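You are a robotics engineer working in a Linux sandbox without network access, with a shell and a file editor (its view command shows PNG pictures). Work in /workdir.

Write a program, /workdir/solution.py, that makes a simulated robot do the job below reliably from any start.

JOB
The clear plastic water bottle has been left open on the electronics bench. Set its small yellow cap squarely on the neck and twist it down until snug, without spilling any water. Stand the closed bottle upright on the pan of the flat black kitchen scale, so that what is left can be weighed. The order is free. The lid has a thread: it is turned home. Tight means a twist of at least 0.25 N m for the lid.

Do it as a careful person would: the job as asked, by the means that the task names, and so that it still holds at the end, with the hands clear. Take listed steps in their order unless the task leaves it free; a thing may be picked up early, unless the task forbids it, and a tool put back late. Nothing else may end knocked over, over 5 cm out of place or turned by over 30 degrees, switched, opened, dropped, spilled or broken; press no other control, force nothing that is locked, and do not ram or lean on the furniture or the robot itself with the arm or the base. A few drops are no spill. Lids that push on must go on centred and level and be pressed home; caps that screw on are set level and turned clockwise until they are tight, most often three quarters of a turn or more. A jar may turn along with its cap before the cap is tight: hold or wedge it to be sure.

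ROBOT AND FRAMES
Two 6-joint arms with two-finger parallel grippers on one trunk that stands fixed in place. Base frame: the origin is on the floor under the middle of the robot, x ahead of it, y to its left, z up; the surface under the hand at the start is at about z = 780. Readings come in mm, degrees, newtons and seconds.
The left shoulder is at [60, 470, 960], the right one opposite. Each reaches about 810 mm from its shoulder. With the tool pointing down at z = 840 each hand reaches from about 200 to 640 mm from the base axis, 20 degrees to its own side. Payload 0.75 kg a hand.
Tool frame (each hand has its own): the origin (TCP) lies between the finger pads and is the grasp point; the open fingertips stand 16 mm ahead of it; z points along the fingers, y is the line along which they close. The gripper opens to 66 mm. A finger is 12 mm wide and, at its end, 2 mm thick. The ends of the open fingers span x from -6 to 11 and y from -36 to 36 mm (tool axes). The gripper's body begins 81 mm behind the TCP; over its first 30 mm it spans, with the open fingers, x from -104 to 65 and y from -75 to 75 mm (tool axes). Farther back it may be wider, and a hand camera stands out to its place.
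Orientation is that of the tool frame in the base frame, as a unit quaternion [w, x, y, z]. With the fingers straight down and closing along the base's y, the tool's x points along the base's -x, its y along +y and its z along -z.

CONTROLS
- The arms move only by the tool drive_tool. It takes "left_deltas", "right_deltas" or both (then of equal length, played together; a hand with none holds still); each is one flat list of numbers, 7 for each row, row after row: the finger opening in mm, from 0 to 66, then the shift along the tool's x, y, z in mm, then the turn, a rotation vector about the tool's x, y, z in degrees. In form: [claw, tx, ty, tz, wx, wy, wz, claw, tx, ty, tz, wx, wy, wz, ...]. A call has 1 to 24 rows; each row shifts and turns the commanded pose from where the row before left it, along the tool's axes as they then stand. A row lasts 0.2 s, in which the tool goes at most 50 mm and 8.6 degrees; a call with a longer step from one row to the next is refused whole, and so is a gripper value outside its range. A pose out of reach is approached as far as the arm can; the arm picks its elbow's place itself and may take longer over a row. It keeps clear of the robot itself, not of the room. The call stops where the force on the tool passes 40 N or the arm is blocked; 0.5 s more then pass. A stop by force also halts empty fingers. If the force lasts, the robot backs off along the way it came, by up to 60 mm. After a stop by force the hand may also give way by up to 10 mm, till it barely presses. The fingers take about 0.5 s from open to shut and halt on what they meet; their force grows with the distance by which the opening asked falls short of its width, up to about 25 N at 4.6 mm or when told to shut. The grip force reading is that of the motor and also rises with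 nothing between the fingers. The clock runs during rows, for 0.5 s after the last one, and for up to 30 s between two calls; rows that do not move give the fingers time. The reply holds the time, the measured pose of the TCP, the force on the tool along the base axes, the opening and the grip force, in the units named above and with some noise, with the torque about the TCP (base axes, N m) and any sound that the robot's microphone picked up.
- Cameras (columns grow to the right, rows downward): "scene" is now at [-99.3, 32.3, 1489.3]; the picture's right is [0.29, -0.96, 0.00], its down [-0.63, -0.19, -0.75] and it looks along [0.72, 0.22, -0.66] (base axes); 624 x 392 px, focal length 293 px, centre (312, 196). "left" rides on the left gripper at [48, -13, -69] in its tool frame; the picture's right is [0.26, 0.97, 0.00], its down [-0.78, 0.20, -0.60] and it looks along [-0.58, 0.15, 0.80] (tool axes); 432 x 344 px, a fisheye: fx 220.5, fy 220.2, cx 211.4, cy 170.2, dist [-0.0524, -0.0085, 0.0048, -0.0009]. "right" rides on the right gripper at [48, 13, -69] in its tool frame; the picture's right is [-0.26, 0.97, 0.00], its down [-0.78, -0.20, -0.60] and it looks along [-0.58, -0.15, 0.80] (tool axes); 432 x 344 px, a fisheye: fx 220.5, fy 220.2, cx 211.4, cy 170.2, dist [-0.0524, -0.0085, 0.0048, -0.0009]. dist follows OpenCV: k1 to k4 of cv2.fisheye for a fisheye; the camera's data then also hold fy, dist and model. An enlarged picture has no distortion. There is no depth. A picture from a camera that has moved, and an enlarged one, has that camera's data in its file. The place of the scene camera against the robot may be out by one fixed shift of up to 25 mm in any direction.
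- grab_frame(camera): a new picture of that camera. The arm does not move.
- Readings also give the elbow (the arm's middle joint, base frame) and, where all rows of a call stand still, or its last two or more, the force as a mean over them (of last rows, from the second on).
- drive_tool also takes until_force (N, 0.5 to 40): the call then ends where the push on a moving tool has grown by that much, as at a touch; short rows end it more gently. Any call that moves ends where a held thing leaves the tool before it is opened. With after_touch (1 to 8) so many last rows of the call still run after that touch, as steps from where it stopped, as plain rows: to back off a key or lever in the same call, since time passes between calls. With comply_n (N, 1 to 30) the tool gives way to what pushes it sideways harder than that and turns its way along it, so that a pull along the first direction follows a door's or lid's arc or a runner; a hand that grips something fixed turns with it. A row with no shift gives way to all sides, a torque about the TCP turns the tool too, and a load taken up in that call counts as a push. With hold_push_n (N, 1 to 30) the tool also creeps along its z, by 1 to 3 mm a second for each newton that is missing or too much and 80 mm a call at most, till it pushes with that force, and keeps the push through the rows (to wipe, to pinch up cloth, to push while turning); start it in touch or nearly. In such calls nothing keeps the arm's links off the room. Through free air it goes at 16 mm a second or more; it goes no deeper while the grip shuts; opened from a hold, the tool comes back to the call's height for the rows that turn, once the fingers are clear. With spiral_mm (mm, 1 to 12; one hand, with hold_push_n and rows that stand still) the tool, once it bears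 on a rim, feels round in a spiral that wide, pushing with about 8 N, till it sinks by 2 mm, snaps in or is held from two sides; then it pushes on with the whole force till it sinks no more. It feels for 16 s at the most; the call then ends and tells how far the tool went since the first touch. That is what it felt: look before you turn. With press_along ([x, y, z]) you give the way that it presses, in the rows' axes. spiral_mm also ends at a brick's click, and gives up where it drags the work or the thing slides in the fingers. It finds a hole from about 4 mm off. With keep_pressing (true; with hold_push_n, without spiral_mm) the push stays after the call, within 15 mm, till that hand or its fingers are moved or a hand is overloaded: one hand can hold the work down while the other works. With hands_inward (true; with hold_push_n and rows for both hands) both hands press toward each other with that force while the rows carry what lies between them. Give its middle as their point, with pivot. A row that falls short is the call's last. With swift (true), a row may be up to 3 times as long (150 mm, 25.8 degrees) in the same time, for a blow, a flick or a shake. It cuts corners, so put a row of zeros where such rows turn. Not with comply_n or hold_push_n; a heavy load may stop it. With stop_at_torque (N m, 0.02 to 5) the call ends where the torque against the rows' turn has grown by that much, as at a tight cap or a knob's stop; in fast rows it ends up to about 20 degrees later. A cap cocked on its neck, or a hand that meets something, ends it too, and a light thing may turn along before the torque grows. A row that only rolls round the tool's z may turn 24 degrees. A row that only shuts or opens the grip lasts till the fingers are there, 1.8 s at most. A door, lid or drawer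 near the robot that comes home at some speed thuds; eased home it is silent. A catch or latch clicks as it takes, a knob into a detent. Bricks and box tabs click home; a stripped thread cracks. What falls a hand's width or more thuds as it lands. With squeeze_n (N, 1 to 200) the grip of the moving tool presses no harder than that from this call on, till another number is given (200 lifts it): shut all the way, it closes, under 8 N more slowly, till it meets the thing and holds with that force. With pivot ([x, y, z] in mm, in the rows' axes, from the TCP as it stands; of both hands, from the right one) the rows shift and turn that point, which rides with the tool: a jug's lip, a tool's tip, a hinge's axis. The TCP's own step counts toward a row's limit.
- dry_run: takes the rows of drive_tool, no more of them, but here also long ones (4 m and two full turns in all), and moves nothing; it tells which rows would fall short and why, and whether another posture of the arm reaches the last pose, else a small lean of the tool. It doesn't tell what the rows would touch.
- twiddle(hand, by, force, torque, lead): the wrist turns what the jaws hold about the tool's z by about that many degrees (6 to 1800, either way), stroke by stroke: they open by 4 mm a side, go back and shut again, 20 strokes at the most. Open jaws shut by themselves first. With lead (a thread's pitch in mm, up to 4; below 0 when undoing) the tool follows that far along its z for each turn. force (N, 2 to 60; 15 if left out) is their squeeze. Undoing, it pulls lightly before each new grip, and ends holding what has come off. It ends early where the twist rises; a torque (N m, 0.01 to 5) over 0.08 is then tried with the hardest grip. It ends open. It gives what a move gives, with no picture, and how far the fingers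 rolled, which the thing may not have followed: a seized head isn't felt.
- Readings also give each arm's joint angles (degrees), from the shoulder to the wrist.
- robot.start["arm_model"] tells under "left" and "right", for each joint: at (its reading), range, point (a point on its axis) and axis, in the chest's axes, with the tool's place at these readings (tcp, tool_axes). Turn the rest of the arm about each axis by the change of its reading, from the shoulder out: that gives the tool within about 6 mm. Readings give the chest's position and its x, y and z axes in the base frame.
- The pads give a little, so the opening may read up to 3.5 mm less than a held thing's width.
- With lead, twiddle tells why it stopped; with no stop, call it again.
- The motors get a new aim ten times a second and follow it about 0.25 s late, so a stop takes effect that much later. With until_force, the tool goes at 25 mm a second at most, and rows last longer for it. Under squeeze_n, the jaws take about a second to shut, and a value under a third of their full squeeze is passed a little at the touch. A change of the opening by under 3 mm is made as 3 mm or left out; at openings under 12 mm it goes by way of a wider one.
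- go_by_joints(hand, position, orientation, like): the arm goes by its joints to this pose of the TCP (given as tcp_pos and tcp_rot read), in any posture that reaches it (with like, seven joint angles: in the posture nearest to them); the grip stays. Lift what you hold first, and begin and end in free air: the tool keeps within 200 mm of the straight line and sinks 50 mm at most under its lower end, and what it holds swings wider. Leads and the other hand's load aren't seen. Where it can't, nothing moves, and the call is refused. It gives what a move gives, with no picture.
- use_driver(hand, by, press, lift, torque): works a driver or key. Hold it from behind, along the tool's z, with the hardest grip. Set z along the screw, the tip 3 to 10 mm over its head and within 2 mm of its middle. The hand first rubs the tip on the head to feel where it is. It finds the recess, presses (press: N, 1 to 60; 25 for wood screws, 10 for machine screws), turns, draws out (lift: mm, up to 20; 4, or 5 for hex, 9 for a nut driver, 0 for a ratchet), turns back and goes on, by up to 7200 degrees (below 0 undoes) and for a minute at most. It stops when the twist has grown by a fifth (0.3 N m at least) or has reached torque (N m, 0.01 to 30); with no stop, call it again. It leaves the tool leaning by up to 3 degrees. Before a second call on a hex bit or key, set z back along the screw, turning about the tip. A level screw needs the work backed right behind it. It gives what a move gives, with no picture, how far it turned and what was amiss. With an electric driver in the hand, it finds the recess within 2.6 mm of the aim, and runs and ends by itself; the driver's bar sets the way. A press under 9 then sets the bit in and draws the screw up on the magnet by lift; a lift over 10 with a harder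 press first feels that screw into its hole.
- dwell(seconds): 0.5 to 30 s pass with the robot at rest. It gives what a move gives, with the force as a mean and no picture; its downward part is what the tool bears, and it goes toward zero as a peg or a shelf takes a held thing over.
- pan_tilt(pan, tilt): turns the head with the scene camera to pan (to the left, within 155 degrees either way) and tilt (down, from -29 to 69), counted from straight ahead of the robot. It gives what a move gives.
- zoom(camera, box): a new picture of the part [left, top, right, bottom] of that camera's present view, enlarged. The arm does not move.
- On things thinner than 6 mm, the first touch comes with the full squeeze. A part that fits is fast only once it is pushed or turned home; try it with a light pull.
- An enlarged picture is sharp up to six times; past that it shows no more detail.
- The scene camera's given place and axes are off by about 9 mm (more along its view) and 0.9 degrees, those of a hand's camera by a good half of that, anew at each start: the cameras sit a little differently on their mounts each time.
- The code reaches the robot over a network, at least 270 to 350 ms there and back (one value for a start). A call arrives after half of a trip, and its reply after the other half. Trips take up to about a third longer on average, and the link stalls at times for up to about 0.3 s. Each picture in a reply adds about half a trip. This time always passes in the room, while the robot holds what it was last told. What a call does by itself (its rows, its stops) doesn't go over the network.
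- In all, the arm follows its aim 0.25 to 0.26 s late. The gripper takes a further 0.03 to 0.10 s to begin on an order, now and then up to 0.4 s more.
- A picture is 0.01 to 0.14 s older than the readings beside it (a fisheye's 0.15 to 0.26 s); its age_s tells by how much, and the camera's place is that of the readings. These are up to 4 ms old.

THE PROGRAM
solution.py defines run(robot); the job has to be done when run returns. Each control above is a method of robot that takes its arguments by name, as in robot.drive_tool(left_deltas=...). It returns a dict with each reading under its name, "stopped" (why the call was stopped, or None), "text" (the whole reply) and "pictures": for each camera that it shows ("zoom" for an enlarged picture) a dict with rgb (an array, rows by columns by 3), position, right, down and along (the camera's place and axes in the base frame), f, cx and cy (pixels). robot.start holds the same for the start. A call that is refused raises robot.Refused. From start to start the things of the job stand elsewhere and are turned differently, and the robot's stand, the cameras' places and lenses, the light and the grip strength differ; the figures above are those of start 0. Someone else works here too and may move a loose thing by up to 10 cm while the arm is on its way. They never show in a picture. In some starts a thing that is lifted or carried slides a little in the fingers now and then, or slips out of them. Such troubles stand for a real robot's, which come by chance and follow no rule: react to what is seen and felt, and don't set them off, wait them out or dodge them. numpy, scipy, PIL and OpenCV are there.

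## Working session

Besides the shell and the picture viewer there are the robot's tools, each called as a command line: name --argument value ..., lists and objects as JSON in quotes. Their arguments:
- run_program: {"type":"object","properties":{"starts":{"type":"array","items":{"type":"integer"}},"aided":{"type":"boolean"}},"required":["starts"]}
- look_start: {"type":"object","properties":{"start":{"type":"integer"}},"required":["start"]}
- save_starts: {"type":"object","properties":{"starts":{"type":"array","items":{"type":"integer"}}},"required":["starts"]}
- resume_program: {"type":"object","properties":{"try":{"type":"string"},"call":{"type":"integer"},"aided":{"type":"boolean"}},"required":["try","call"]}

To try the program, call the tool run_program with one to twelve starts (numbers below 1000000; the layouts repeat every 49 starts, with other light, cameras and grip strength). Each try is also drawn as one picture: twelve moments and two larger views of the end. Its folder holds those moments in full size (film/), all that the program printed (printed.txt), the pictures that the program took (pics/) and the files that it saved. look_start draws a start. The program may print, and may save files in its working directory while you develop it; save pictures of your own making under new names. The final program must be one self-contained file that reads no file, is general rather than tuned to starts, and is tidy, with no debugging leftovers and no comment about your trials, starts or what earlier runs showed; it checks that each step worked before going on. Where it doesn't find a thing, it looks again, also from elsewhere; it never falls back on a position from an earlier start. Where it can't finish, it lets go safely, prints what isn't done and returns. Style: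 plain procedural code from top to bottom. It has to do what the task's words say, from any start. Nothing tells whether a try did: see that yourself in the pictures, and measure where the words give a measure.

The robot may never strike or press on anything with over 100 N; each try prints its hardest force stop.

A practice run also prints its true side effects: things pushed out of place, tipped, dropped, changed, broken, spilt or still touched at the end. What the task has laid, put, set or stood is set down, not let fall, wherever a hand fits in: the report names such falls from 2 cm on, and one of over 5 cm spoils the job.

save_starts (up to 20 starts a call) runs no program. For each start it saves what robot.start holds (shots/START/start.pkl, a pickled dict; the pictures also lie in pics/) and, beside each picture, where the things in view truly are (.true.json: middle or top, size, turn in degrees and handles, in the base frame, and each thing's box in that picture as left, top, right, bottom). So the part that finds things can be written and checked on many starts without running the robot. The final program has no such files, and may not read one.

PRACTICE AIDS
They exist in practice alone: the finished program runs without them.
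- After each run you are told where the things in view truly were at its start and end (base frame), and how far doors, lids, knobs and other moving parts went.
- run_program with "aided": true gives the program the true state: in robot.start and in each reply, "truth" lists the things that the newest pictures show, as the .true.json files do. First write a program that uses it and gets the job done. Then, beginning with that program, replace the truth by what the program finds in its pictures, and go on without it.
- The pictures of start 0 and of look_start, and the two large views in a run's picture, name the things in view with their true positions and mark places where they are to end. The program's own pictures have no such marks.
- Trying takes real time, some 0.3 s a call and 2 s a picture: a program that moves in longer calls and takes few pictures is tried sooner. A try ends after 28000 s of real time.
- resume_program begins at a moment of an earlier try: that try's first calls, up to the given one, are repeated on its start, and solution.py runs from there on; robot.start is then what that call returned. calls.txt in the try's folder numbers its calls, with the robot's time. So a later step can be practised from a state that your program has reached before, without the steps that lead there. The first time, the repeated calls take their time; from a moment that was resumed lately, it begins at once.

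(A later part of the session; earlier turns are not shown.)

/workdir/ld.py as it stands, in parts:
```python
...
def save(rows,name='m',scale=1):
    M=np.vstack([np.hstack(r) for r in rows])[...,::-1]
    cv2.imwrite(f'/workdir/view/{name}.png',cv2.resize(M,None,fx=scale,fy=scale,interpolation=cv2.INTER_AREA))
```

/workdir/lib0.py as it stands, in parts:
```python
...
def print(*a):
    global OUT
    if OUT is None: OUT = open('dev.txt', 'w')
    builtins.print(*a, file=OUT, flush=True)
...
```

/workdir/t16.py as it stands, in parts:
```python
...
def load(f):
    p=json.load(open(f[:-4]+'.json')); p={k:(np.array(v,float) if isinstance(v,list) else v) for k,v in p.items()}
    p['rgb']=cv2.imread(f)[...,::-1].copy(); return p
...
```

View /workdir/pics/m2044.png

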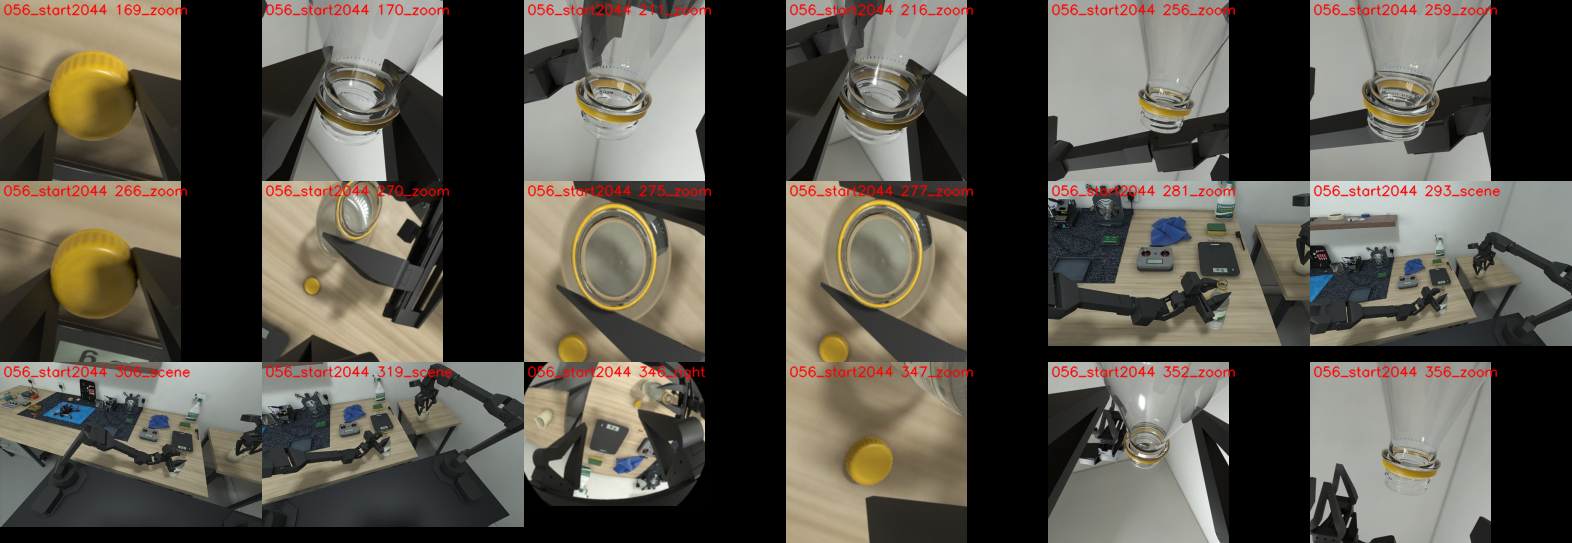

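run_program --starts '[2045,2046,2047,2048,2049,2050,2051,2052,2053,2054,2055,2056]' --aided false

```text
start 2045: the program ran to its end; ended at 516 s after 375 calls; force stops 0; side effects: none; picture: runs/057_start2045/film.png
truly, at the start (base frame, mm): water bottle middle [447.0, -38.0, 886.0], turned -139.0 degrees; kitchen scale pan top [675.0, -190.0, 798.0], turned -90.0 degrees; lid middle [450.0, -150.0, 786.0], turned -90.0 degrees
truly, at the end (base frame, mm): water bottle middle [677.0, -182.0, 904.0], turned -172.0 degrees; kitchen scale pan top [675.0, -190.0, 798.0], turned -90.0 degrees; propeller tray middle [577.0, 450.0, 789.0], turned -90.0 degrees; kitchen scale tare button middle [571.0, -245.0, 799.0], slid to -0.0 (shut 0.0, open 2.0); lid middle [677.0, -182.0, 1008.0], turned -7.0 degrees; throttle stick middle [641.0, 132.0, 840.0], turned to -0.0 degrees (shut 0.0, open 48.0)
truly, parts that move: kitchen scale tare button slides from 0 (shut) to 2 (open) mm: -0 at the start, -0 to -0 on the way, -0 at the end; throttle stick turns from 0 (shut) to 48 (open) degrees: -0 at the start, -0 to -0 on the way, -0 at the end; pitch stick turns from 0 (shut) to 24 (open) degrees: -0 at the start, -0 to -0 on the way, -0 at the end; flux remover spray trigger turns from 0 (shut) to 20 (open) degrees: -0 at the start, -0 to -0 on the way, -0 at the end; radio power key slides from 0 (shut) to 2 (open) mm: -0 at the start, -0 to -0 on the way, -0 at the end
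Done: the cap is tight and the bottle stands on the pan.

start 2046: the program ran to its end; ended at 545 s after 387 calls; force stops 0; side effects: none; picture: runs/057_start2046/film.png
truly, at the start (base frame, mm): water bottle middle [476.0, -26.0, 886.0], turned -83.0 degrees; kitchen scale pan top [675.0, -140.0, 798.0], turned -90.0 degrees; lid middle [450.0, -100.0, 786.0], turned -90.0 degrees
truly, at the end (base frame, mm): water bottle middle [669.0, -131.0, 904.0], turned -137.0 degrees; kitchen scale pan top [675.0, -140.0, 798.0], turned -90.0 degrees; lid middle [669.0, -131.0, 1008.0], turned -15.0 degrees; kitchen scale tare button middle [571.0, -195.0, 799.0], slid to -0.0 (shut 0.0, open 2.0); propeller tray middle [577.0, 500.0, 789.0], turned -90.0 degrees; throttle stick middle [641.0, 182.0, 840.0], turned to -0.0 degrees (shut 0.0, open 48.0)
truly, parts that move: kitchen scale tare button slides from 0 (shut) to 2 (open) mm: -0 at the start, -0 to -0 on the way, -0 at the end; throttle stick turns from 0 (shut) to 48 (open) degrees: -0 at the start, -0 to -0 on the way, -0 at the end; pitch stick turns from 0 (shut) to 24 (open) degrees: -0 at the start, -0 to -0 on the way, -0 at the end; flux remover spray trigger turns from 0 (shut) to 20 (open) degrees: -0 at the start, -0 to -0 on the way, -0 at the end; radio power key slides from 0 (shut) to 2 (open) mm: -0 at the start, -0 to -0 on the way, -0 at the end
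Done: the cap is tight and the bottle stands on the pan.

start 2047: the program ran to its end; ended at 541 s after 389 calls; force stops 0; side effects: none; picture: runs/057_start2047/film.png
truly, at the start (base frame, mm): water bottle middle [385.0, 0.0, 886.0], turned 52.0 degrees; kitchen scale pan top [675.0, -140.0, 798.0], turned -90.0 degrees; lid middle [450.0, -100.0, 786.0], turned -90.0 degrees
truly, at the end (base frame, mm): water bottle middle [669.0, -139.0, 904.0], turned 15.0 degrees; kitchen scale pan top [675.0, -140.0, 798.0], turned -90.0 degrees; kitchen scale tare button middle [571.0, -195.0, 799.0], slid to -0.0 (shut 0.0, open 2.0); lid middle [669.0, -139.0, 1008.0], turned -21.0 degrees; propeller tray middle [577.0, 500.0, 789.0], turned -90.0 degrees; throttle stick middle [641.0, 182.0, 840.0], turned to -0.0 degrees (shut 0.0, open 48.0); arming switch middle [676.0, 201.0, 832.0], turned to -0.0 degrees (shut 0.0, open 40.0)
truly, parts that move: kitchen scale tare button slides from 0 (shut) to 2 (open) mm: -0 at the start, -0 to -0 on the way, -0 at the end; throttle stick turns from 0 (shut) to 48 (open) degrees: -0 at the start, -0 to -0 on the way, -0 at the end; arming switch turns from 0 (shut) to 40 (open) degrees: -0 at the start, -0 to -0 on the way, -0 at the end; pitch stick turns from 0 (shut) to 24 (open) degrees: -0 at the start, -0 to -0 on the way, -0 at the end; radio power key slides from 0 (shut) to 2 (open) mm: -0 at the start, -0 to -0 on the way, -0 at the end; flux remover spray trigger turns from 0 (shut) to 20 (open) degrees: -0 at the start, -0 to -0 on the way, -0 at the end
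Done: the cap is tight and the bottle stands on the pan.

start 2048: the program ran to its end; ended at 503 s after 357 calls; force stops 0; side effects: none; picture: runs/057_start2048/film.png
truly, at the start (base frame, mm): water bottle middle [394.0, 59.0, 886.0], turned 109.0 degrees; kitchen scale pan top [675.0, -140.0, 798.0], turned -90.0 degrees; lid middle [450.0, -100.0, 786.0], turned -90.0 degrees
truly, at the end (base frame, mm): water bottle middle [671.0, -136.0, 904.0], turned 76.0 degrees; kitchen scale pan top [675.0, -140.0, 798.0], turned -90.0 degrees; propeller tray middle [577.0, 500.0, 789.0], turned -90.0 degrees; kitchen scale tare button middle [571.0, -195.0, 799.0], slid to -0.0 (shut 0.0, open 2.0); lid middle [671.0, -136.0, 1008.0], turned -21.0 degrees; throttle stick middle [641.0, 182.0, 840.0], turned to -0.0 degrees (shut 0.0, open 48.0); arming switch middle [676.0, 201.0, 832.0], turned to -0.0 degrees (shut 0.0, open 40.0)
truly, parts that move: kitchen scale tare button slides from 0 (shut) to 2 (open) mm: -0 at the start, -0 to -0 on the way, -0 at the end; throttle stick turns from 0 (shut) to 48 (open) degrees: -0 at the start, -0 to -0 on the way, -0 at the end; arming switch turns from 0 (shut) to 40 (open) degrees: -0 at the start, -0 to -0 on the way, -0 at the end; radio power key slides from 0 (shut) to 2 (open) mm: -0 at the start, -0 to -0 on the way, -0 at the end; pitch stick turns from 0 (shut) to 24 (open) degrees: -0 at the start, -0 to -0 on the way, -0 at the end; flux remover spray trigger turns from 0 (shut) to 20 (open) degrees: -0 at the start, -0 to -0 on the way, -0 at the end
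Done: the cap is tight and the bottle stands on the pan.

start 2049: the program ran to its end; ended at 595 s after 458 calls; force stops 0; side effects: none; picture: runs/057_start2049/film.png
truly, at the start (base frame, mm): water bottle middle [377.0, -85.0, 886.0], turned 61.0 degrees; kitchen scale pan top [675.0, -140.0, 798.0], turned -90.0 degrees; lid middle [450.0, -100.0, 786.0], turned -90.0 degrees
truly, at the end (base frame, mm): water bottle middle [676.0, -157.0, 904.0], turned 38.0 degrees; kitchen scale pan top [675.0, -140.0, 798.0], turned -90.0 degrees; propeller tray middle [577.0, 500.0, 789.0], turned -90.0 degrees; lid middle [676.0, -157.0, 1008.0], turned -6.0 degrees; kitchen scale tare button middle [571.0, -195.0, 799.0], slid to -0.0 (shut 0.0, open 2.0); throttle stick middle [641.0, 182.0, 840.0], turned to -0.0 degrees (shut 0.0, open 48.0); arming switch middle [676.0, 201.0, 832.0], turned to -0.0 degrees (shut 0.0, open 40.0)
truly, parts that move: kitchen scale tare button slides from 0 (shut) to 2 (open) mm: -0 at the start, -0 to -0 on the way, -0 at the end; throttle stick turns from 0 (shut) to 48 (open) degrees: -0 at the start, -0 to -0 on the way, -0 at the end; pitch stick turns from 0 (shut) to 24 (open) degrees: -0 at the start, -0 to -0 on the way, -0 at the end; radio power key slides from 0 (shut) to 2 (open) mm: -0 at the start, -0 to -0 on the way, -0 at the end; arming switch turns from 0 (shut) to 40 (open) degrees: -0 at the start, -0 to -0 on the way, -0 at the end; flux remover spray trigger turns from 0 (shut) to 20 (open) degrees: -0 at the start, -0 to -0 on the way, -0 at the end
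Done: the cap is tight and the bottle stands on the pan.

start 2050: the program ran to its end; ended at 706 s after 499 calls; force stops 0; side effects: none; picture: runs/057_start2050/film.png
truly, at the start (base frame, mm): water bottle middle [481.0, 24.0, 886.0], turned -97.0 degrees; kitchen scale pan top [675.0, -140.0, 798.0], turned -90.0 degrees; lid middle [450.0, -100.0, 786.0], turned -90.0 degrees
truly, at the end (base frame, mm): water bottle middle [667.0, -127.0, 904.0], turned -138.0 degrees; propeller tray middle [577.0, 500.0, 789.0], turned -90.0 degrees; kitchen scale tare button middle [571.0, -195.0, 799.0], slid to -0.0 (shut 0.0, open 2.0); lid middle [667.0, -127.0, 1008.0], turned -9.0 degrees; throttle stick middle [641.0, 182.0, 840.0], turned to -0.0 degrees (shut 0.0, open 48.0)
truly, parts that move: kitchen scale tare button slides from 0 (shut) to 2 (open) mm: -0 at the start, -0 to -0 on the way, -0 at the end; throttle stick turns from 0 (shut) to 48 (open) degrees: -0 at the start, -0 to -0 on the way, -0 at the end; pitch stick turns from 0 (shut) to 24 (open) degrees: -0 at the start, -0 to -0 on the way, -0 at the end; flux remover spray trigger turns from 0 (shut) to 20 (open) degrees: -0 at the start, -0 to -0 on the way, -0 at the end; radio power key slides from 0 (shut) to 2 (open) mm: -0 at the start, -0 to -0 on the way, -0 at the end; arming switch turns from 0 (shut) to 40 (open) degrees: -0 at the start, -0 to -0 on the way, -0 at the end
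Done: the cap is tight and the bottle stands on the pan.

start 2051: the program ran to its end; ended at 724 s after 532 calls; force stops 0; side effects: none; picture: runs/057_start2051/film.png
truly, at the start (base frame, mm): water bottle middle [352.0, -78.0, 886.0], turned 100.0 degrees; kitchen scale pan top [675.0, -140.0, 798.0], turned -90.0 degrees; lid middle [450.0, -100.0, 786.0], turned -90.0 degrees
truly, at the end (base frame, mm): water bottle middle [676.0, -142.0, 904.0], turned 72.0 degrees; kitchen scale pan top [675.0, -140.0, 798.0], turned -90.0 degrees; propeller tray middle [577.0, 500.0, 789.0], turned -90.0 degrees; lid middle [676.0, -142.0, 1008.0], turned -9.0 degrees; kitchen scale tare button middle [571.0, -195.0, 799.0], slid to -0.0 (shut 0.0, open 2.0); throttle stick middle [641.0, 182.0, 840.0], turned to -0.0 degrees (shut 0.0, open 48.0)
truly, parts that move: kitchen scale tare button slides from 0 (shut) to 2 (open) mm: -0 at the start, -0 to -0 on the way, -0 at the end; throttle stick turns from 0 (shut) to 48 (open) degrees: -0 at the start, -0 to -0 on the way, -0 at the end; pitch stick turns from 0 (shut) to 24 (open) degrees: -0 at the start, -0 to -0 on the way, -0 at the end; radio power key slides from 0 (shut) to 2 (open) mm: -0 at the start, -0 to -0 on the way, -0 at the end; flux remover spray trigger turns from 0 (shut) to 20 (open) degrees: -0 at the start, -0 to -0 on the way, -0 at the end
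Done: the cap is tight and the bottle stands on the pan.

start 2052: the program ran to its end; ended at 516 s after 367 calls; force stops 0; side effects: none; picture: runs/057_start2052/film.png
truly, at the start (base frame, mm): water bottle middle [439.0, -10.0, 886.0], turned -50.0 degrees; kitchen scale pan top [675.0, -190.0, 798.0], turned -90.0 degrees; lid middle [450.0, -150.0, 786.0], turned -90.0 degrees
truly, at the end (base frame, mm): water bottle middle [672.0, -190.0, 904.0], turned -89.0 degrees; kitchen scale pan top [675.0, -190.0, 798.0], turned -90.0 degrees; propeller tray middle [577.0, 450.0, 789.0], turned -90.0 degrees; lid middle [672.0, -190.0, 1008.0], turned -16.0 degrees; kitchen scale tare button middle [571.0, -245.0, 799.0], slid to -0.0 (shut 0.0, open 2.0); throttle stick middle [641.0, 132.0, 840.0], turned to -0.0 degrees (shut 0.0, open 48.0)
truly, parts that move: kitchen scale tare button slides from 0 (shut) to 2 (open) mm: -0 at the start, -0 to -0 on the way, -0 at the end; throttle stick turns from 0 (shut) to 48 (open) degrees: -0 at the start, -0 to -0 on the way, -0 at the end; radio power key slides from 0 (shut) to 2 (open) mm: -0 at the start, -0 to -0 on the way, -0 at the end; pitch stick turns from 0 (shut) to 24 (open) degrees: -0 at the start, -0 to -0 on the way, -0 at the end; arming switch turns from 0 (shut) to 40 (open) degrees: -0 at the start, -0 to -0 on the way, -0 at the end; flux remover spray trigger turns from 0 (shut) to 20 (open) degrees: -0 at the start, -0 to -0 on the way, -0 at the end
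Done: the cap is tight and the bottle stands on the pan.

start 2053: the program ran to its end; ended at 414 s after 286 calls; force stops 0; side effects: none; picture: runs/057_start2053/film.png
truly, at the start (base frame, mm): water bottle middle [395.0, 10.0, 886.0], turned 31.0 degrees; kitchen scale pan top [675.0, -190.0, 798.0], turned -90.0 degrees; lid middle [450.0, -150.0, 786.0], turned -90.0 degrees
truly, at the end (base frame, mm): water bottle middle [673.0, -190.0, 904.0], turned -20.0 degrees; kitchen scale pan top [675.0, -190.0, 798.0], turned -90.0 degrees; lid middle [673.0, -190.0, 1008.0], turned -13.0 degrees; kitchen scale tare button middle [571.0, -245.0, 799.0], slid to -0.0 (shut 0.0, open 2.0); propeller tray middle [577.0, 450.0, 789.0], turned -90.0 degrees
truly, parts that move: kitchen scale tare button slides from 0 (shut) to 2 (open) mm: -0 at the start, -0 to -0 on the way, -0 at the end; pitch stick turns from 0 (shut) to 24 (open) degrees: -0 at the start, -0 to -0 on the way, -0 at the end; throttle stick turns from 0 (shut) to 48 (open) degrees: -0 at the start, -0 to -0 on the way, -0 at the end; radio power key slides from 0 (shut) to 2 (open) mm: -0 at the start, -0 to -0 on the way, -0 at the end; flux remover spray trigger turns from 0 (shut) to 20 (open) degrees: -0 at the start, -0 to -0 on the way, -0 at the end
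Done: the cap is tight and the bottle stands on the pan.

start 2054: the program ran to its end; ended at 563 s after 389 calls; force stops 0; side effects: none; picture: runs/057_start2054/film.png
truly, at the start (base frame, mm): water bottle middle [366.0, 6.0, 886.0], turned 144.0 degrees; kitchen scale pan top [675.0, -140.0, 798.0], turned -90.0 degrees; lid middle [450.0, -100.0, 786.0], turned -90.0 degrees
truly, at the end (base frame, mm): water bottle middle [681.0, -137.0, 904.0], turned 108.0 degrees; kitchen scale pan top [675.0, -140.0, 798.0], turned -90.0 degrees; propeller tray middle [577.0, 500.0, 789.0], turned -90.0 degrees; kitchen scale tare button middle [571.0, -195.0, 799.0], slid to -0.0 (shut 0.0, open 2.0); lid middle [681.0, -137.0, 1008.0], turned -6.0 degrees; throttle stick middle [641.0, 182.0, 840.0], turned to -0.0 degrees (shut 0.0, open 48.0)
truly, parts that move: kitchen scale tare button slides from 0 (shut) to 2 (open) mm: -0 at the start, -0 to -0 on the way, -0 at the end; throttle stick turns from 0 (shut) to 48 (open) degrees: -0 at the start, -0 to -0 on the way, -0 at the end; pitch stick turns from 0 (shut) to 24 (open) degrees: -0 at the start, -0 to -0 on the way, -0 at the end; radio power key slides from 0 (shut) to 2 (open) mm: -0 at the start, -0 to -0 on the way, -0 at the end; arming switch turns from 0 (shut) to 40 (open) degrees: -0 at the start, -0 to -0 on the way, -0 at the end; flux remover spray trigger turns from 0 (shut) to 20 (open) degrees: -0 at the start, -0 to -0 on the way, -0 at the end
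Done: the cap is tight and the bottle stands on the pan.

start 2055: the program ran to its end; ended at 543 s after 397 calls; force stops 0; side effects: none; picture: runs/057_start2055/film.png
truly, at the start (base frame, mm): water bottle middle [491.0, 54.0, 886.0], turned 94.0 degrees; kitchen scale pan top [675.0, -140.0, 798.0], turned -90.0 degrees; lid middle [450.0, -100.0, 786.0], turned -90.0 degrees
truly, at the end (base frame, mm): water bottle middle [686.0, -139.0, 904.0], turned 43.0 degrees; kitchen scale pan top [675.0, -140.0, 798.0], turned -90.0 degrees; kitchen scale tare button middle [571.0, -195.0, 799.0], slid to -0.0 (shut 0.0, open 2.0); propeller tray middle [577.0, 500.0, 789.0], turned -90.0 degrees; lid middle [686.0, -139.0, 1008.0], turned -11.0 degrees; throttle stick middle [641.0, 182.0, 840.0], turned to -0.0 degrees (shut 0.0, open 48.0)
truly, parts that move: kitchen scale tare button slides from 0 (shut) to 2 (open) mm: -0 at the start, -0 to -0 on the way, -0 at the end; throttle stick turns from 0 (shut) to 48 (open) degrees: -0 at the start, -0 to -0 on the way, -0 at the end; pitch stick turns from 0 (shut) to 24 (open) degrees: -0 at the start, -0 to -0 on the way, -0 at the end; flux remover spray trigger turns from 0 (shut) to 20 (open) degrees: -0 at the start, -0 to -0 on the way, -0 at the end; radio power key slides from 0 (shut) to 2 (open) mm: -0 at the start, -0 to -0 on the way, -0 at the end
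Done: the cap is tight and the bottle stands on the pan.

start 2056: the program ran to its end; ended at 580 s after 415 calls; force stops 0; side effects: none; picture: runs/057_start2056/film.png
truly, at the start (base frame, mm): water bottle middle [384.0, 70.0, 886.0], turned 90.0 degrees; kitchen scale pan top [675.0, -90.0, 798.0], turned -90.0 degrees; lid middle [450.0, -50.0, 786.0], turned -90.0 degrees
truly, at the end (base frame, mm): water bottle middle [669.0, -80.0, 904.0], turned 49.0 degrees; kitchen scale pan top [675.0, -90.0, 798.0], turned -90.0 degrees; throttle stick middle [641.0, 232.0, 840.0], turned to -0.0 degrees (shut 0.0, open 48.0); propeller tray middle [577.0, 550.0, 789.0], turned -90.0 degrees; arming switch middle [676.0, 251.0, 832.0], turned to -0.0 degrees (shut 0.0, open 40.0); kitchen scale tare button middle [571.0, -145.0, 799.0], slid to -0.0 (shut 0.0, open 2.0); radio power key middle [649.0, 190.0, 820.0], slid to -0.0 (shut 0.0, open 2.0); radio transmitter middle [649.0, 190.0, 800.0], turned -90.0 degrees; pitch stick middle [649.0, 148.0, 842.0], turned to -0.0 degrees (shut 0.0, open 24.0); lid middle [669.0, -80.0, 1008.0], turned -18.0 degrees
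truly, parts that move: throttle stick turns from 0 (shut) to 48 (open) degrees: -0 at the start, -0 to -0 on the way, -0 at the end; arming switch turns from 0 (shut) to 40 (open) degrees: -0 at the start, -0 to -0 on the way, -0 at the end; kitchen scale tare button slides from 0 (shut) to 2 (open) mm: -0 at the start, -0 to -0 on the way, -0 at the end; radio power key slides from 0 (shut) to 2 (open) mm: -0 at the start, -0 to -0 on the way, -0 at the end; pitch stick turns from 0 (shut) to 24 (open) degrees: -0 at the start, -0 to -0 on the way, -0 at the end; flux remover spray trigger turns from 0 (shut) to 20 (open) degrees: -0 at the start, -0 to -0 on the way, -0 at the end
Done: the cap is tight and the bottle stands on the pan.
```

```bash
cd /workdir && cat runs/057_start2050/pics/019_zoom.json 2>/dev/null | head -c 700; ls runs/057_start2050/pics | head -30 | tr '\n' ' '; python3 - <<'E'
from PIL import Image, ImageDraw
import glob
ds=sorted(glob.glob('runs/057_start*'))
W,H=400,252
im=Image.new('RGB',(W*4,H*3))
for i,d in enumerate(ds):
    zs=sorted(glob.glob(d+'/pics/*_zoom.png'))
    z=Image.open(zs[-1]).convert('RGB'); z.thumbnail((W,H))
    im.paste(z,((i%4)*W,(i//4)*H))
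    ImageDraw.Draw(im).text(((i%4)*W+3,(i//4)*H+3),d[-4:],fill=(255,0,0))
im.save('pics/end_057.png')
E
```

```text
000_left.json 000_left.png 000_right.json 000_right.png 000_scene.json 000_scene.png 006_scene.json 006_scene.png 007_zoom.json 007_zoom.png 008_zoom.json 008_zoom.png 009_zoom.json 009_zoom.png 010_zoom.json 010_zoom.png 011_zoom.json 011_zoom.png 014_zoom.json 014_zoom.png 015_zoom.json 015_zoom.png 017_zoom.json 017_zoom.png 018_zoom.json 018_zoom.png 022_zoom.json 022_zoom.png 023_zoom.json 023_zoom.png 
```

View /workdir/pics/end_057.png

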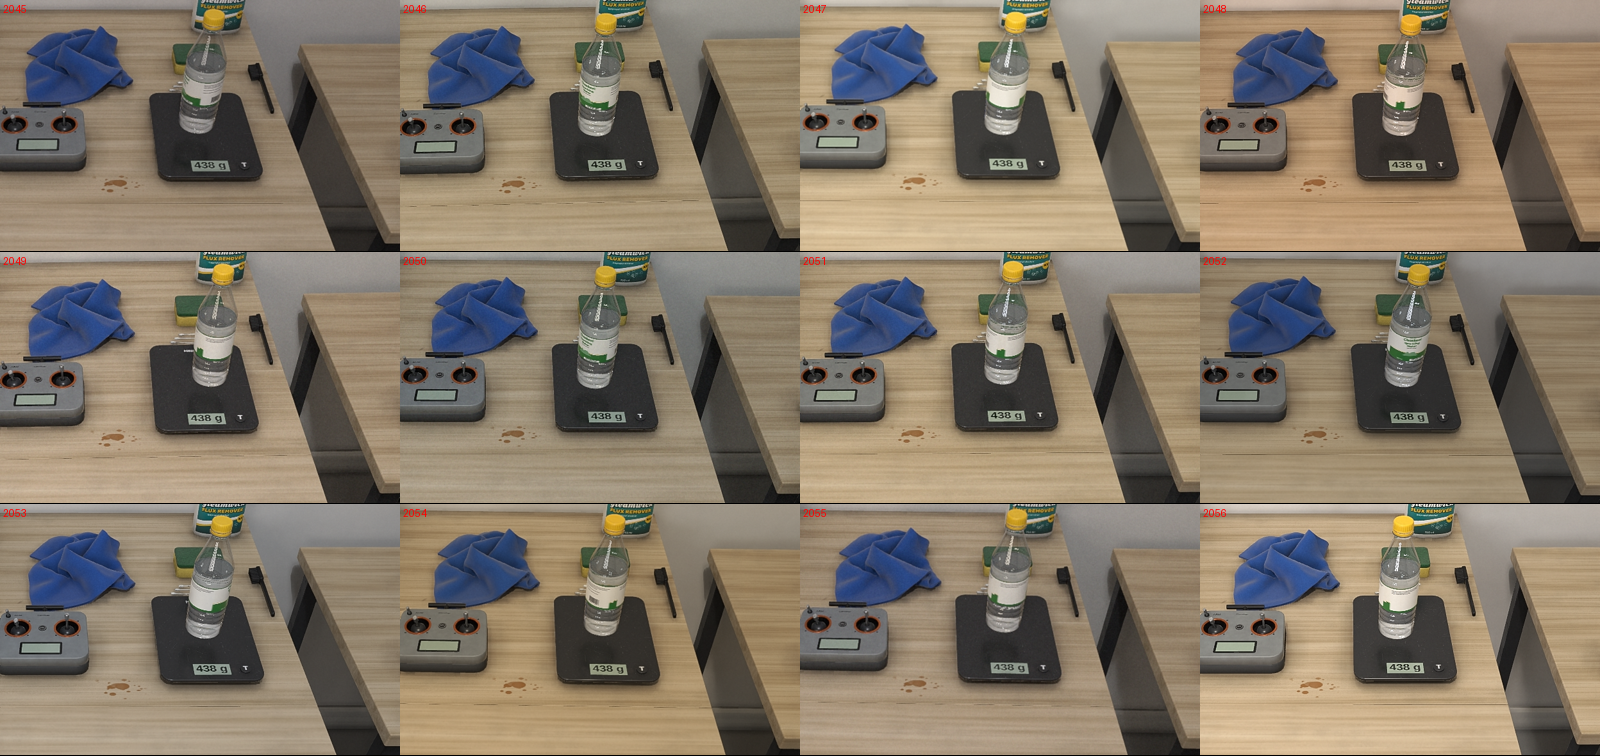

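```bash
cd /workdir && cat runs/057_start2050/pics/022_zoom.json; echo; cat > trace.py <<'E'
import json,glob,sys,itertools
import numpy as np
for d in sorted(glob.glob('runs/05[4567]_start*')):
    seq=[]
    for j in sorted(glob.glob(d+'/pics/*.json')):
        if j.endswith('true.json') or '/000_' in j: continue
        c=json.load(open(j))
        p=np.array(c['position']); 
        seq.append((j.split('/')[-1][:3],p,c))
    # tool-down right camera close to the bench = picking the cap
    lab=[]
    for n,p,c in seq:
        a=np.array(c['along'])
        if p[2]>1400: lab.append('S')
        elif a[2]<-0.6 and p[2]<888: lab.append('p')
        elif a[2]<-0.6: lab.append('d')
        else: lab.append('l')
    s=''.join(k+(str(len(list(g)))) +' ' for k,g in itertools.groupby(lab))
    print(d[-4:],s)
E
python3 trace.py
```

```text
{"position": [384.1, 106.4, 927.6], "right": [0.7121, 0.6545, -0.2543], "down": [-0.2511, 0.5756, 0.7782], "along": [0.6557, -0.4903, 0.5742], "f": 395.7, "cx": 209.0, "cy": 285.1, "age_s": 0.181}
2009 S7 l5 S2 l12 d5 p2 d1 l18 d17 l1 S5 l4 S1 l17 S2 l2 S3 
2010 S5 l7 S59 d2 l13 d5 p2 d4 p2 d1 l15 d20 l1 S6 l4 S1 l17 S2 l1 S3 
2011 S8 l5 S2 l11 d5 p2 d1 l14 d17 l1 S5 l4 S1 l17 S2 l1 S2 l2 S3 
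2012 S8 l5 S2 l11 d5 p2 d1 l15 d18 l1 S5 l4 S1 l16 S2 l2 S3 
2013 S6 l5 S2 l11 d5 p2 d1 l14 d18 l1 S5 l4 S1 l17 S2 l1 S2 l2 S3 
2014 S3 l5 S2 l6 S2 l18 d5 p2 d1 l15 d20 l1 S5 l4 S1 l16 S2 l2 S3 
2015 S3 l5 S2 l11 d5 p2 d1 l14 d17 l1 S5 l4 S1 l17 S2 l2 S3 
2016 S17 l5 S3 l13 d2 p2 d1 l19 d17 l1 S5 l4 S1 l16 S2 l2 S2 l2 S3 
2017 S6 l6 S59 d13 l13 d5 p2 d1 l14 d17 l1 S6 l4 S1 l16 S2 l2 S2 l2 S3 
2018 S3 l5 S2 l11 d4 p3 d1 l14 d27 l1 S5 l4 S1 l16 S2 l2 S3 
2019 S4 l5 S2 l15 d5 p2 d1 l24 d17 l1 S5 l4 S1 l16 S2 l2 S2 l2 S3 
2020 S7 l5 S2 l10 d6 p2 d1 l17 d18 l1 S5 l4 S1 l16 S2 l2 S3 
2021 S5 l5 S2 d5 p2 d1 l6 S4 l18 d17 l1 S5 l4 S1 l17 S2 l1 S3 
2022 S6 l5 S2 l11 d6 p2 d1 l15 d17 l1 S5 l8 S1 l16 S2 l1 S3 
2023 S7 l5 S2 d6 p2 d1 l15 d17 l1 S5 l8 S1 l16 S2 l1 S3 
2024 S5 l5 S2 d6 p2 d1 l15 d19 l1 S5 l4 S1 l16 S2 l2 S3 
2025 S4 l5 S2 l21 d4 p2 d1 l24 d24 l1 S5 l4 S1 l17 S2 l3 S3 
2026 S6 l5 S2 d3 p3 d1 l6 S5 l22 d17 l1 S5 l4 S1 l17 S2 l2 S3 
2027 S3 l7 S2 l10 d5 p2 d1 l14 d27 l1 S5 l4 S1 l17 S2 l2 S2 l2 S3 
2028 S6 l5 S2 l12 d4 p2 d1 l16 d17 l1 S5 l4 S1 l16 S2 l3 S3 
2029 S6 l7 S59 d12 l6 S3 l11 S2 l27 d4 p3 d1 l5 S5 l17 S6 l18 d17 l1 S5 l4 S1 l17 S2 l1 S3 
2030 S7 l5 S2 l11 d5 p2 d1 l18 d17 l1 S5 l4 S1 l16 S2 l2 S3 
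2031 S13 l5 S3 l11 d4 p3 d1 l14 d17 l1 S5 l4 S1 l16 S2 l2 S3 
2032 S6 l5 S2 l20 d5 p2 d1 l20 d17 l1 S5 l4 S1 l16 S2 l1 S3 
2033 S6 l5 S2 l17 d2 p2 d1 l18 d17 l1 S5 l4 S1 l17 S2 l3 S3 
2034 S7 l8 S2 l18 d4 p2 d1 l42 d17 l1 S5 l4 S1 l17 S2 l2 S2 l2 S3 
2035 S3 l5 S2 l10 d5 p2 d1 l16 d17 l1 S5 l4 S1 l16 S2 l2 S3 
2036 S7 l5 S2 l13 d5 p2 d1 l24 d18 l1 S5 l4 S1 l17 S2 l2 S5 l4 S1 l7 S2 l2 S3 
2037 S5 l5 S2 l9 d5 p2 d1 l20 d17 l1 S5 l4 S1 l4 S1 l2 S5 l4 S1 l16 S2 l1 S3 
2038 S3 l5 S2 l16 d2 p2 d1 l16 d17 l1 S5 l4 S1 l17 S2 l2 S2 l2 S3 
2039 S3 l5 S2 l12 d5 p2 d1 l18 d17 l2 S5 l4 S1 l16 S2 l2 S2 l1 S3 
2040 S4 l5 S52 d13 l7 S3 l19 d5 p2 d1 l15 d17 l1 S5 l4 S1 l16 S2 l2 S3 
2041 S3 l6 S57 d2 l13 d5 p2 d1 l14 d17 l1 S6 l4 S1 l17 S2 l1 S3 
2042 S6 l5 S2 l10 d4 p2 d1 l17 d18 l1 S5 l4 S1 l17 S2 l2 S2 l1 S3 
2043 S6 l5 S2 l13 d5 p2 d1 l13 d17 l1 S5 l4 S1 l16 S2 l2 S3 
2044 S4 l6 S2 l23 d4 p3 d1 l29 d4 S59 d2 l21 d3 p2 d1 l25 d17 l2 S6 l4 S1 l17 S2 l1 S3 
2045 S4 l5 S2 l11 d5 p2 d1 l14 d17 l1 S5 l4 S1 l17 S2 l2 S3 
2046 S4 l5 S2 l16 d5 p2 d1 l18 d17 l2 S5 l4 S1 l17 S2 l2 S2 l2 S3 
2047 S3 l6 S2 l12 d5 p2 d1 l16 d17 l1 S5 l4 S1 l17 S2 l2 S2 l2 S3 
2048 S5 l5 S2 d5 p2 d1 l15 d17 l1 S5 l4 S1 l16 S2 l2 S2 l1 S3 
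2049 S4 l7 S59 d8 l13 d5 p2 d1 l15 d17 l1 S6 l4 S1 l16 S2 l2 S2 l2 S3 
2050 S6 l7 S2 l15 d5 p2 d1 l17 d18 l1 S5 l4 S1 l6 S5 l4 S1 l16 S2 l2 S2 l1 S3 
2051 S4 l5 S59 d2 l8 S3 l20 d4 p3 d1 l14 d28 l2 S5 l4 S1 l17 S2 l1 S3 
2052 S7 l5 S2 l12 d4 p2 d1 l14 d20 l1 S5 l4 S1 l16 S2 l2 S2 l2 S3 
2053 S3 l5 S2 d5 p2 d1 l14 d17 l1 S5 l4 S1 l17 S2 l1 S3 
2054 S3 l5 S2 l7 S2 l15 d5 p2 d1 l14 d17 l1 S5 l4 S1 l16 S2 l1 S3 
2055 S5 l5 S2 l14 d6 p2 d1 l18 d27 l1 S5 l4 S1 l17 S2 l1 S3 
2056 S7 l5 S2 l10 d4 p2 d1 l16 d27 l1 S5 l4 S1 l16 S2 l2 S3 
```

```bash
cd /workdir && cat > trace2.py <<'E'
import json,glob,sys,itertools
import numpy as np
from PIL import Image, ImageDraw
want={'2014':[('S',2)],'2021':[('S',2)],'2026':[('S',2)],'2029':[('S',2),('S',3),('S',4),('S',5)],'2036':[('S',5)],'2037':[('S',5)],'2040':[('S',2)],'2050':[('S',4)],'2051':[('S',2)],'2054':[('S',2)]}
rows=[]
for d in sorted(glob.glob('runs/05[4567]_start*')):
    if d[-4:] not in want: continue
    seq=[]
    for j in sorted(glob.glob(d+'/pics/*.json')):
        if '/000_' in j: continue
        c=json.load(open(j)); p=np.array(c['position']); a=np.array(c['along'])
        seq.append((j[:-5]+'.png','S' if p[2]>1400 else 'x'))
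    starts=[i for i in range(len(seq)) if seq[i][1]=='S' and (i==0 or seq[i-1][1]!='S')]
    for _,k in want[d[-4:]]:
        i=starts[k]
        rows.append((d[-4:],[s[0] for s in seq[max(0,i-7):i+1]]))
W=118
im=Image.new('RGB',(W*8+60,W*len(rows)))
for r,(n,fs) in enumerate(rows):
    for c,f in enumerate(fs):
        z=Image.open(f).convert('RGB'); z.thumbnail((W+(60 if c==7 else 0),W))
        im.paste(z,(c*W,r*W)); ImageDraw.Draw(im).text((c*W+2,r*W+2),n+' '+f.split('/')[-1][:3],fill=(255,0,0))
im.save('pics/slips.png')
E
python3 trace2.py
```

```text
(no output)
```

View /workdir/pics/slips.png

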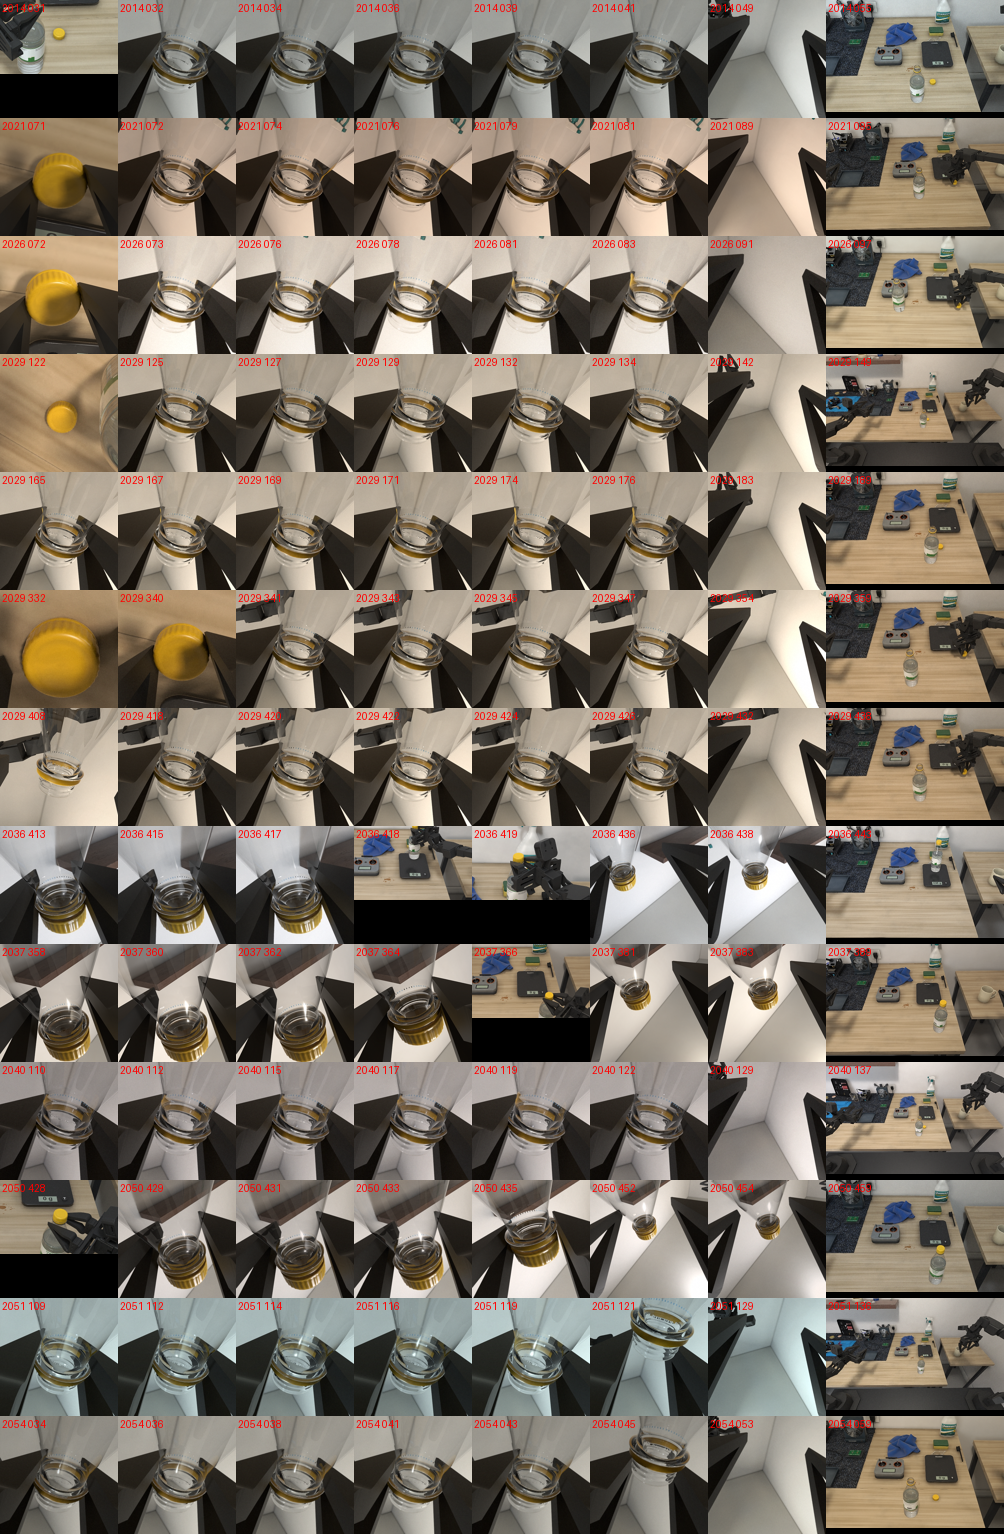

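```bash
cd /workdir && cmp solution.py runs/057_start2056/solution.py && cmp solution.py runs/054_start2009/solution.py && echo "same file as in the 48 tries" && grep -nE "open\(|truth|imwrite|\.save\(|pickle" solution.py; cat runs/05[4567]_start*/printed.txt | sort | uniq -c
```

```text
same file as in the 48 tries
     48 Done: the cap is tight and the bottle stands on the pan.
```

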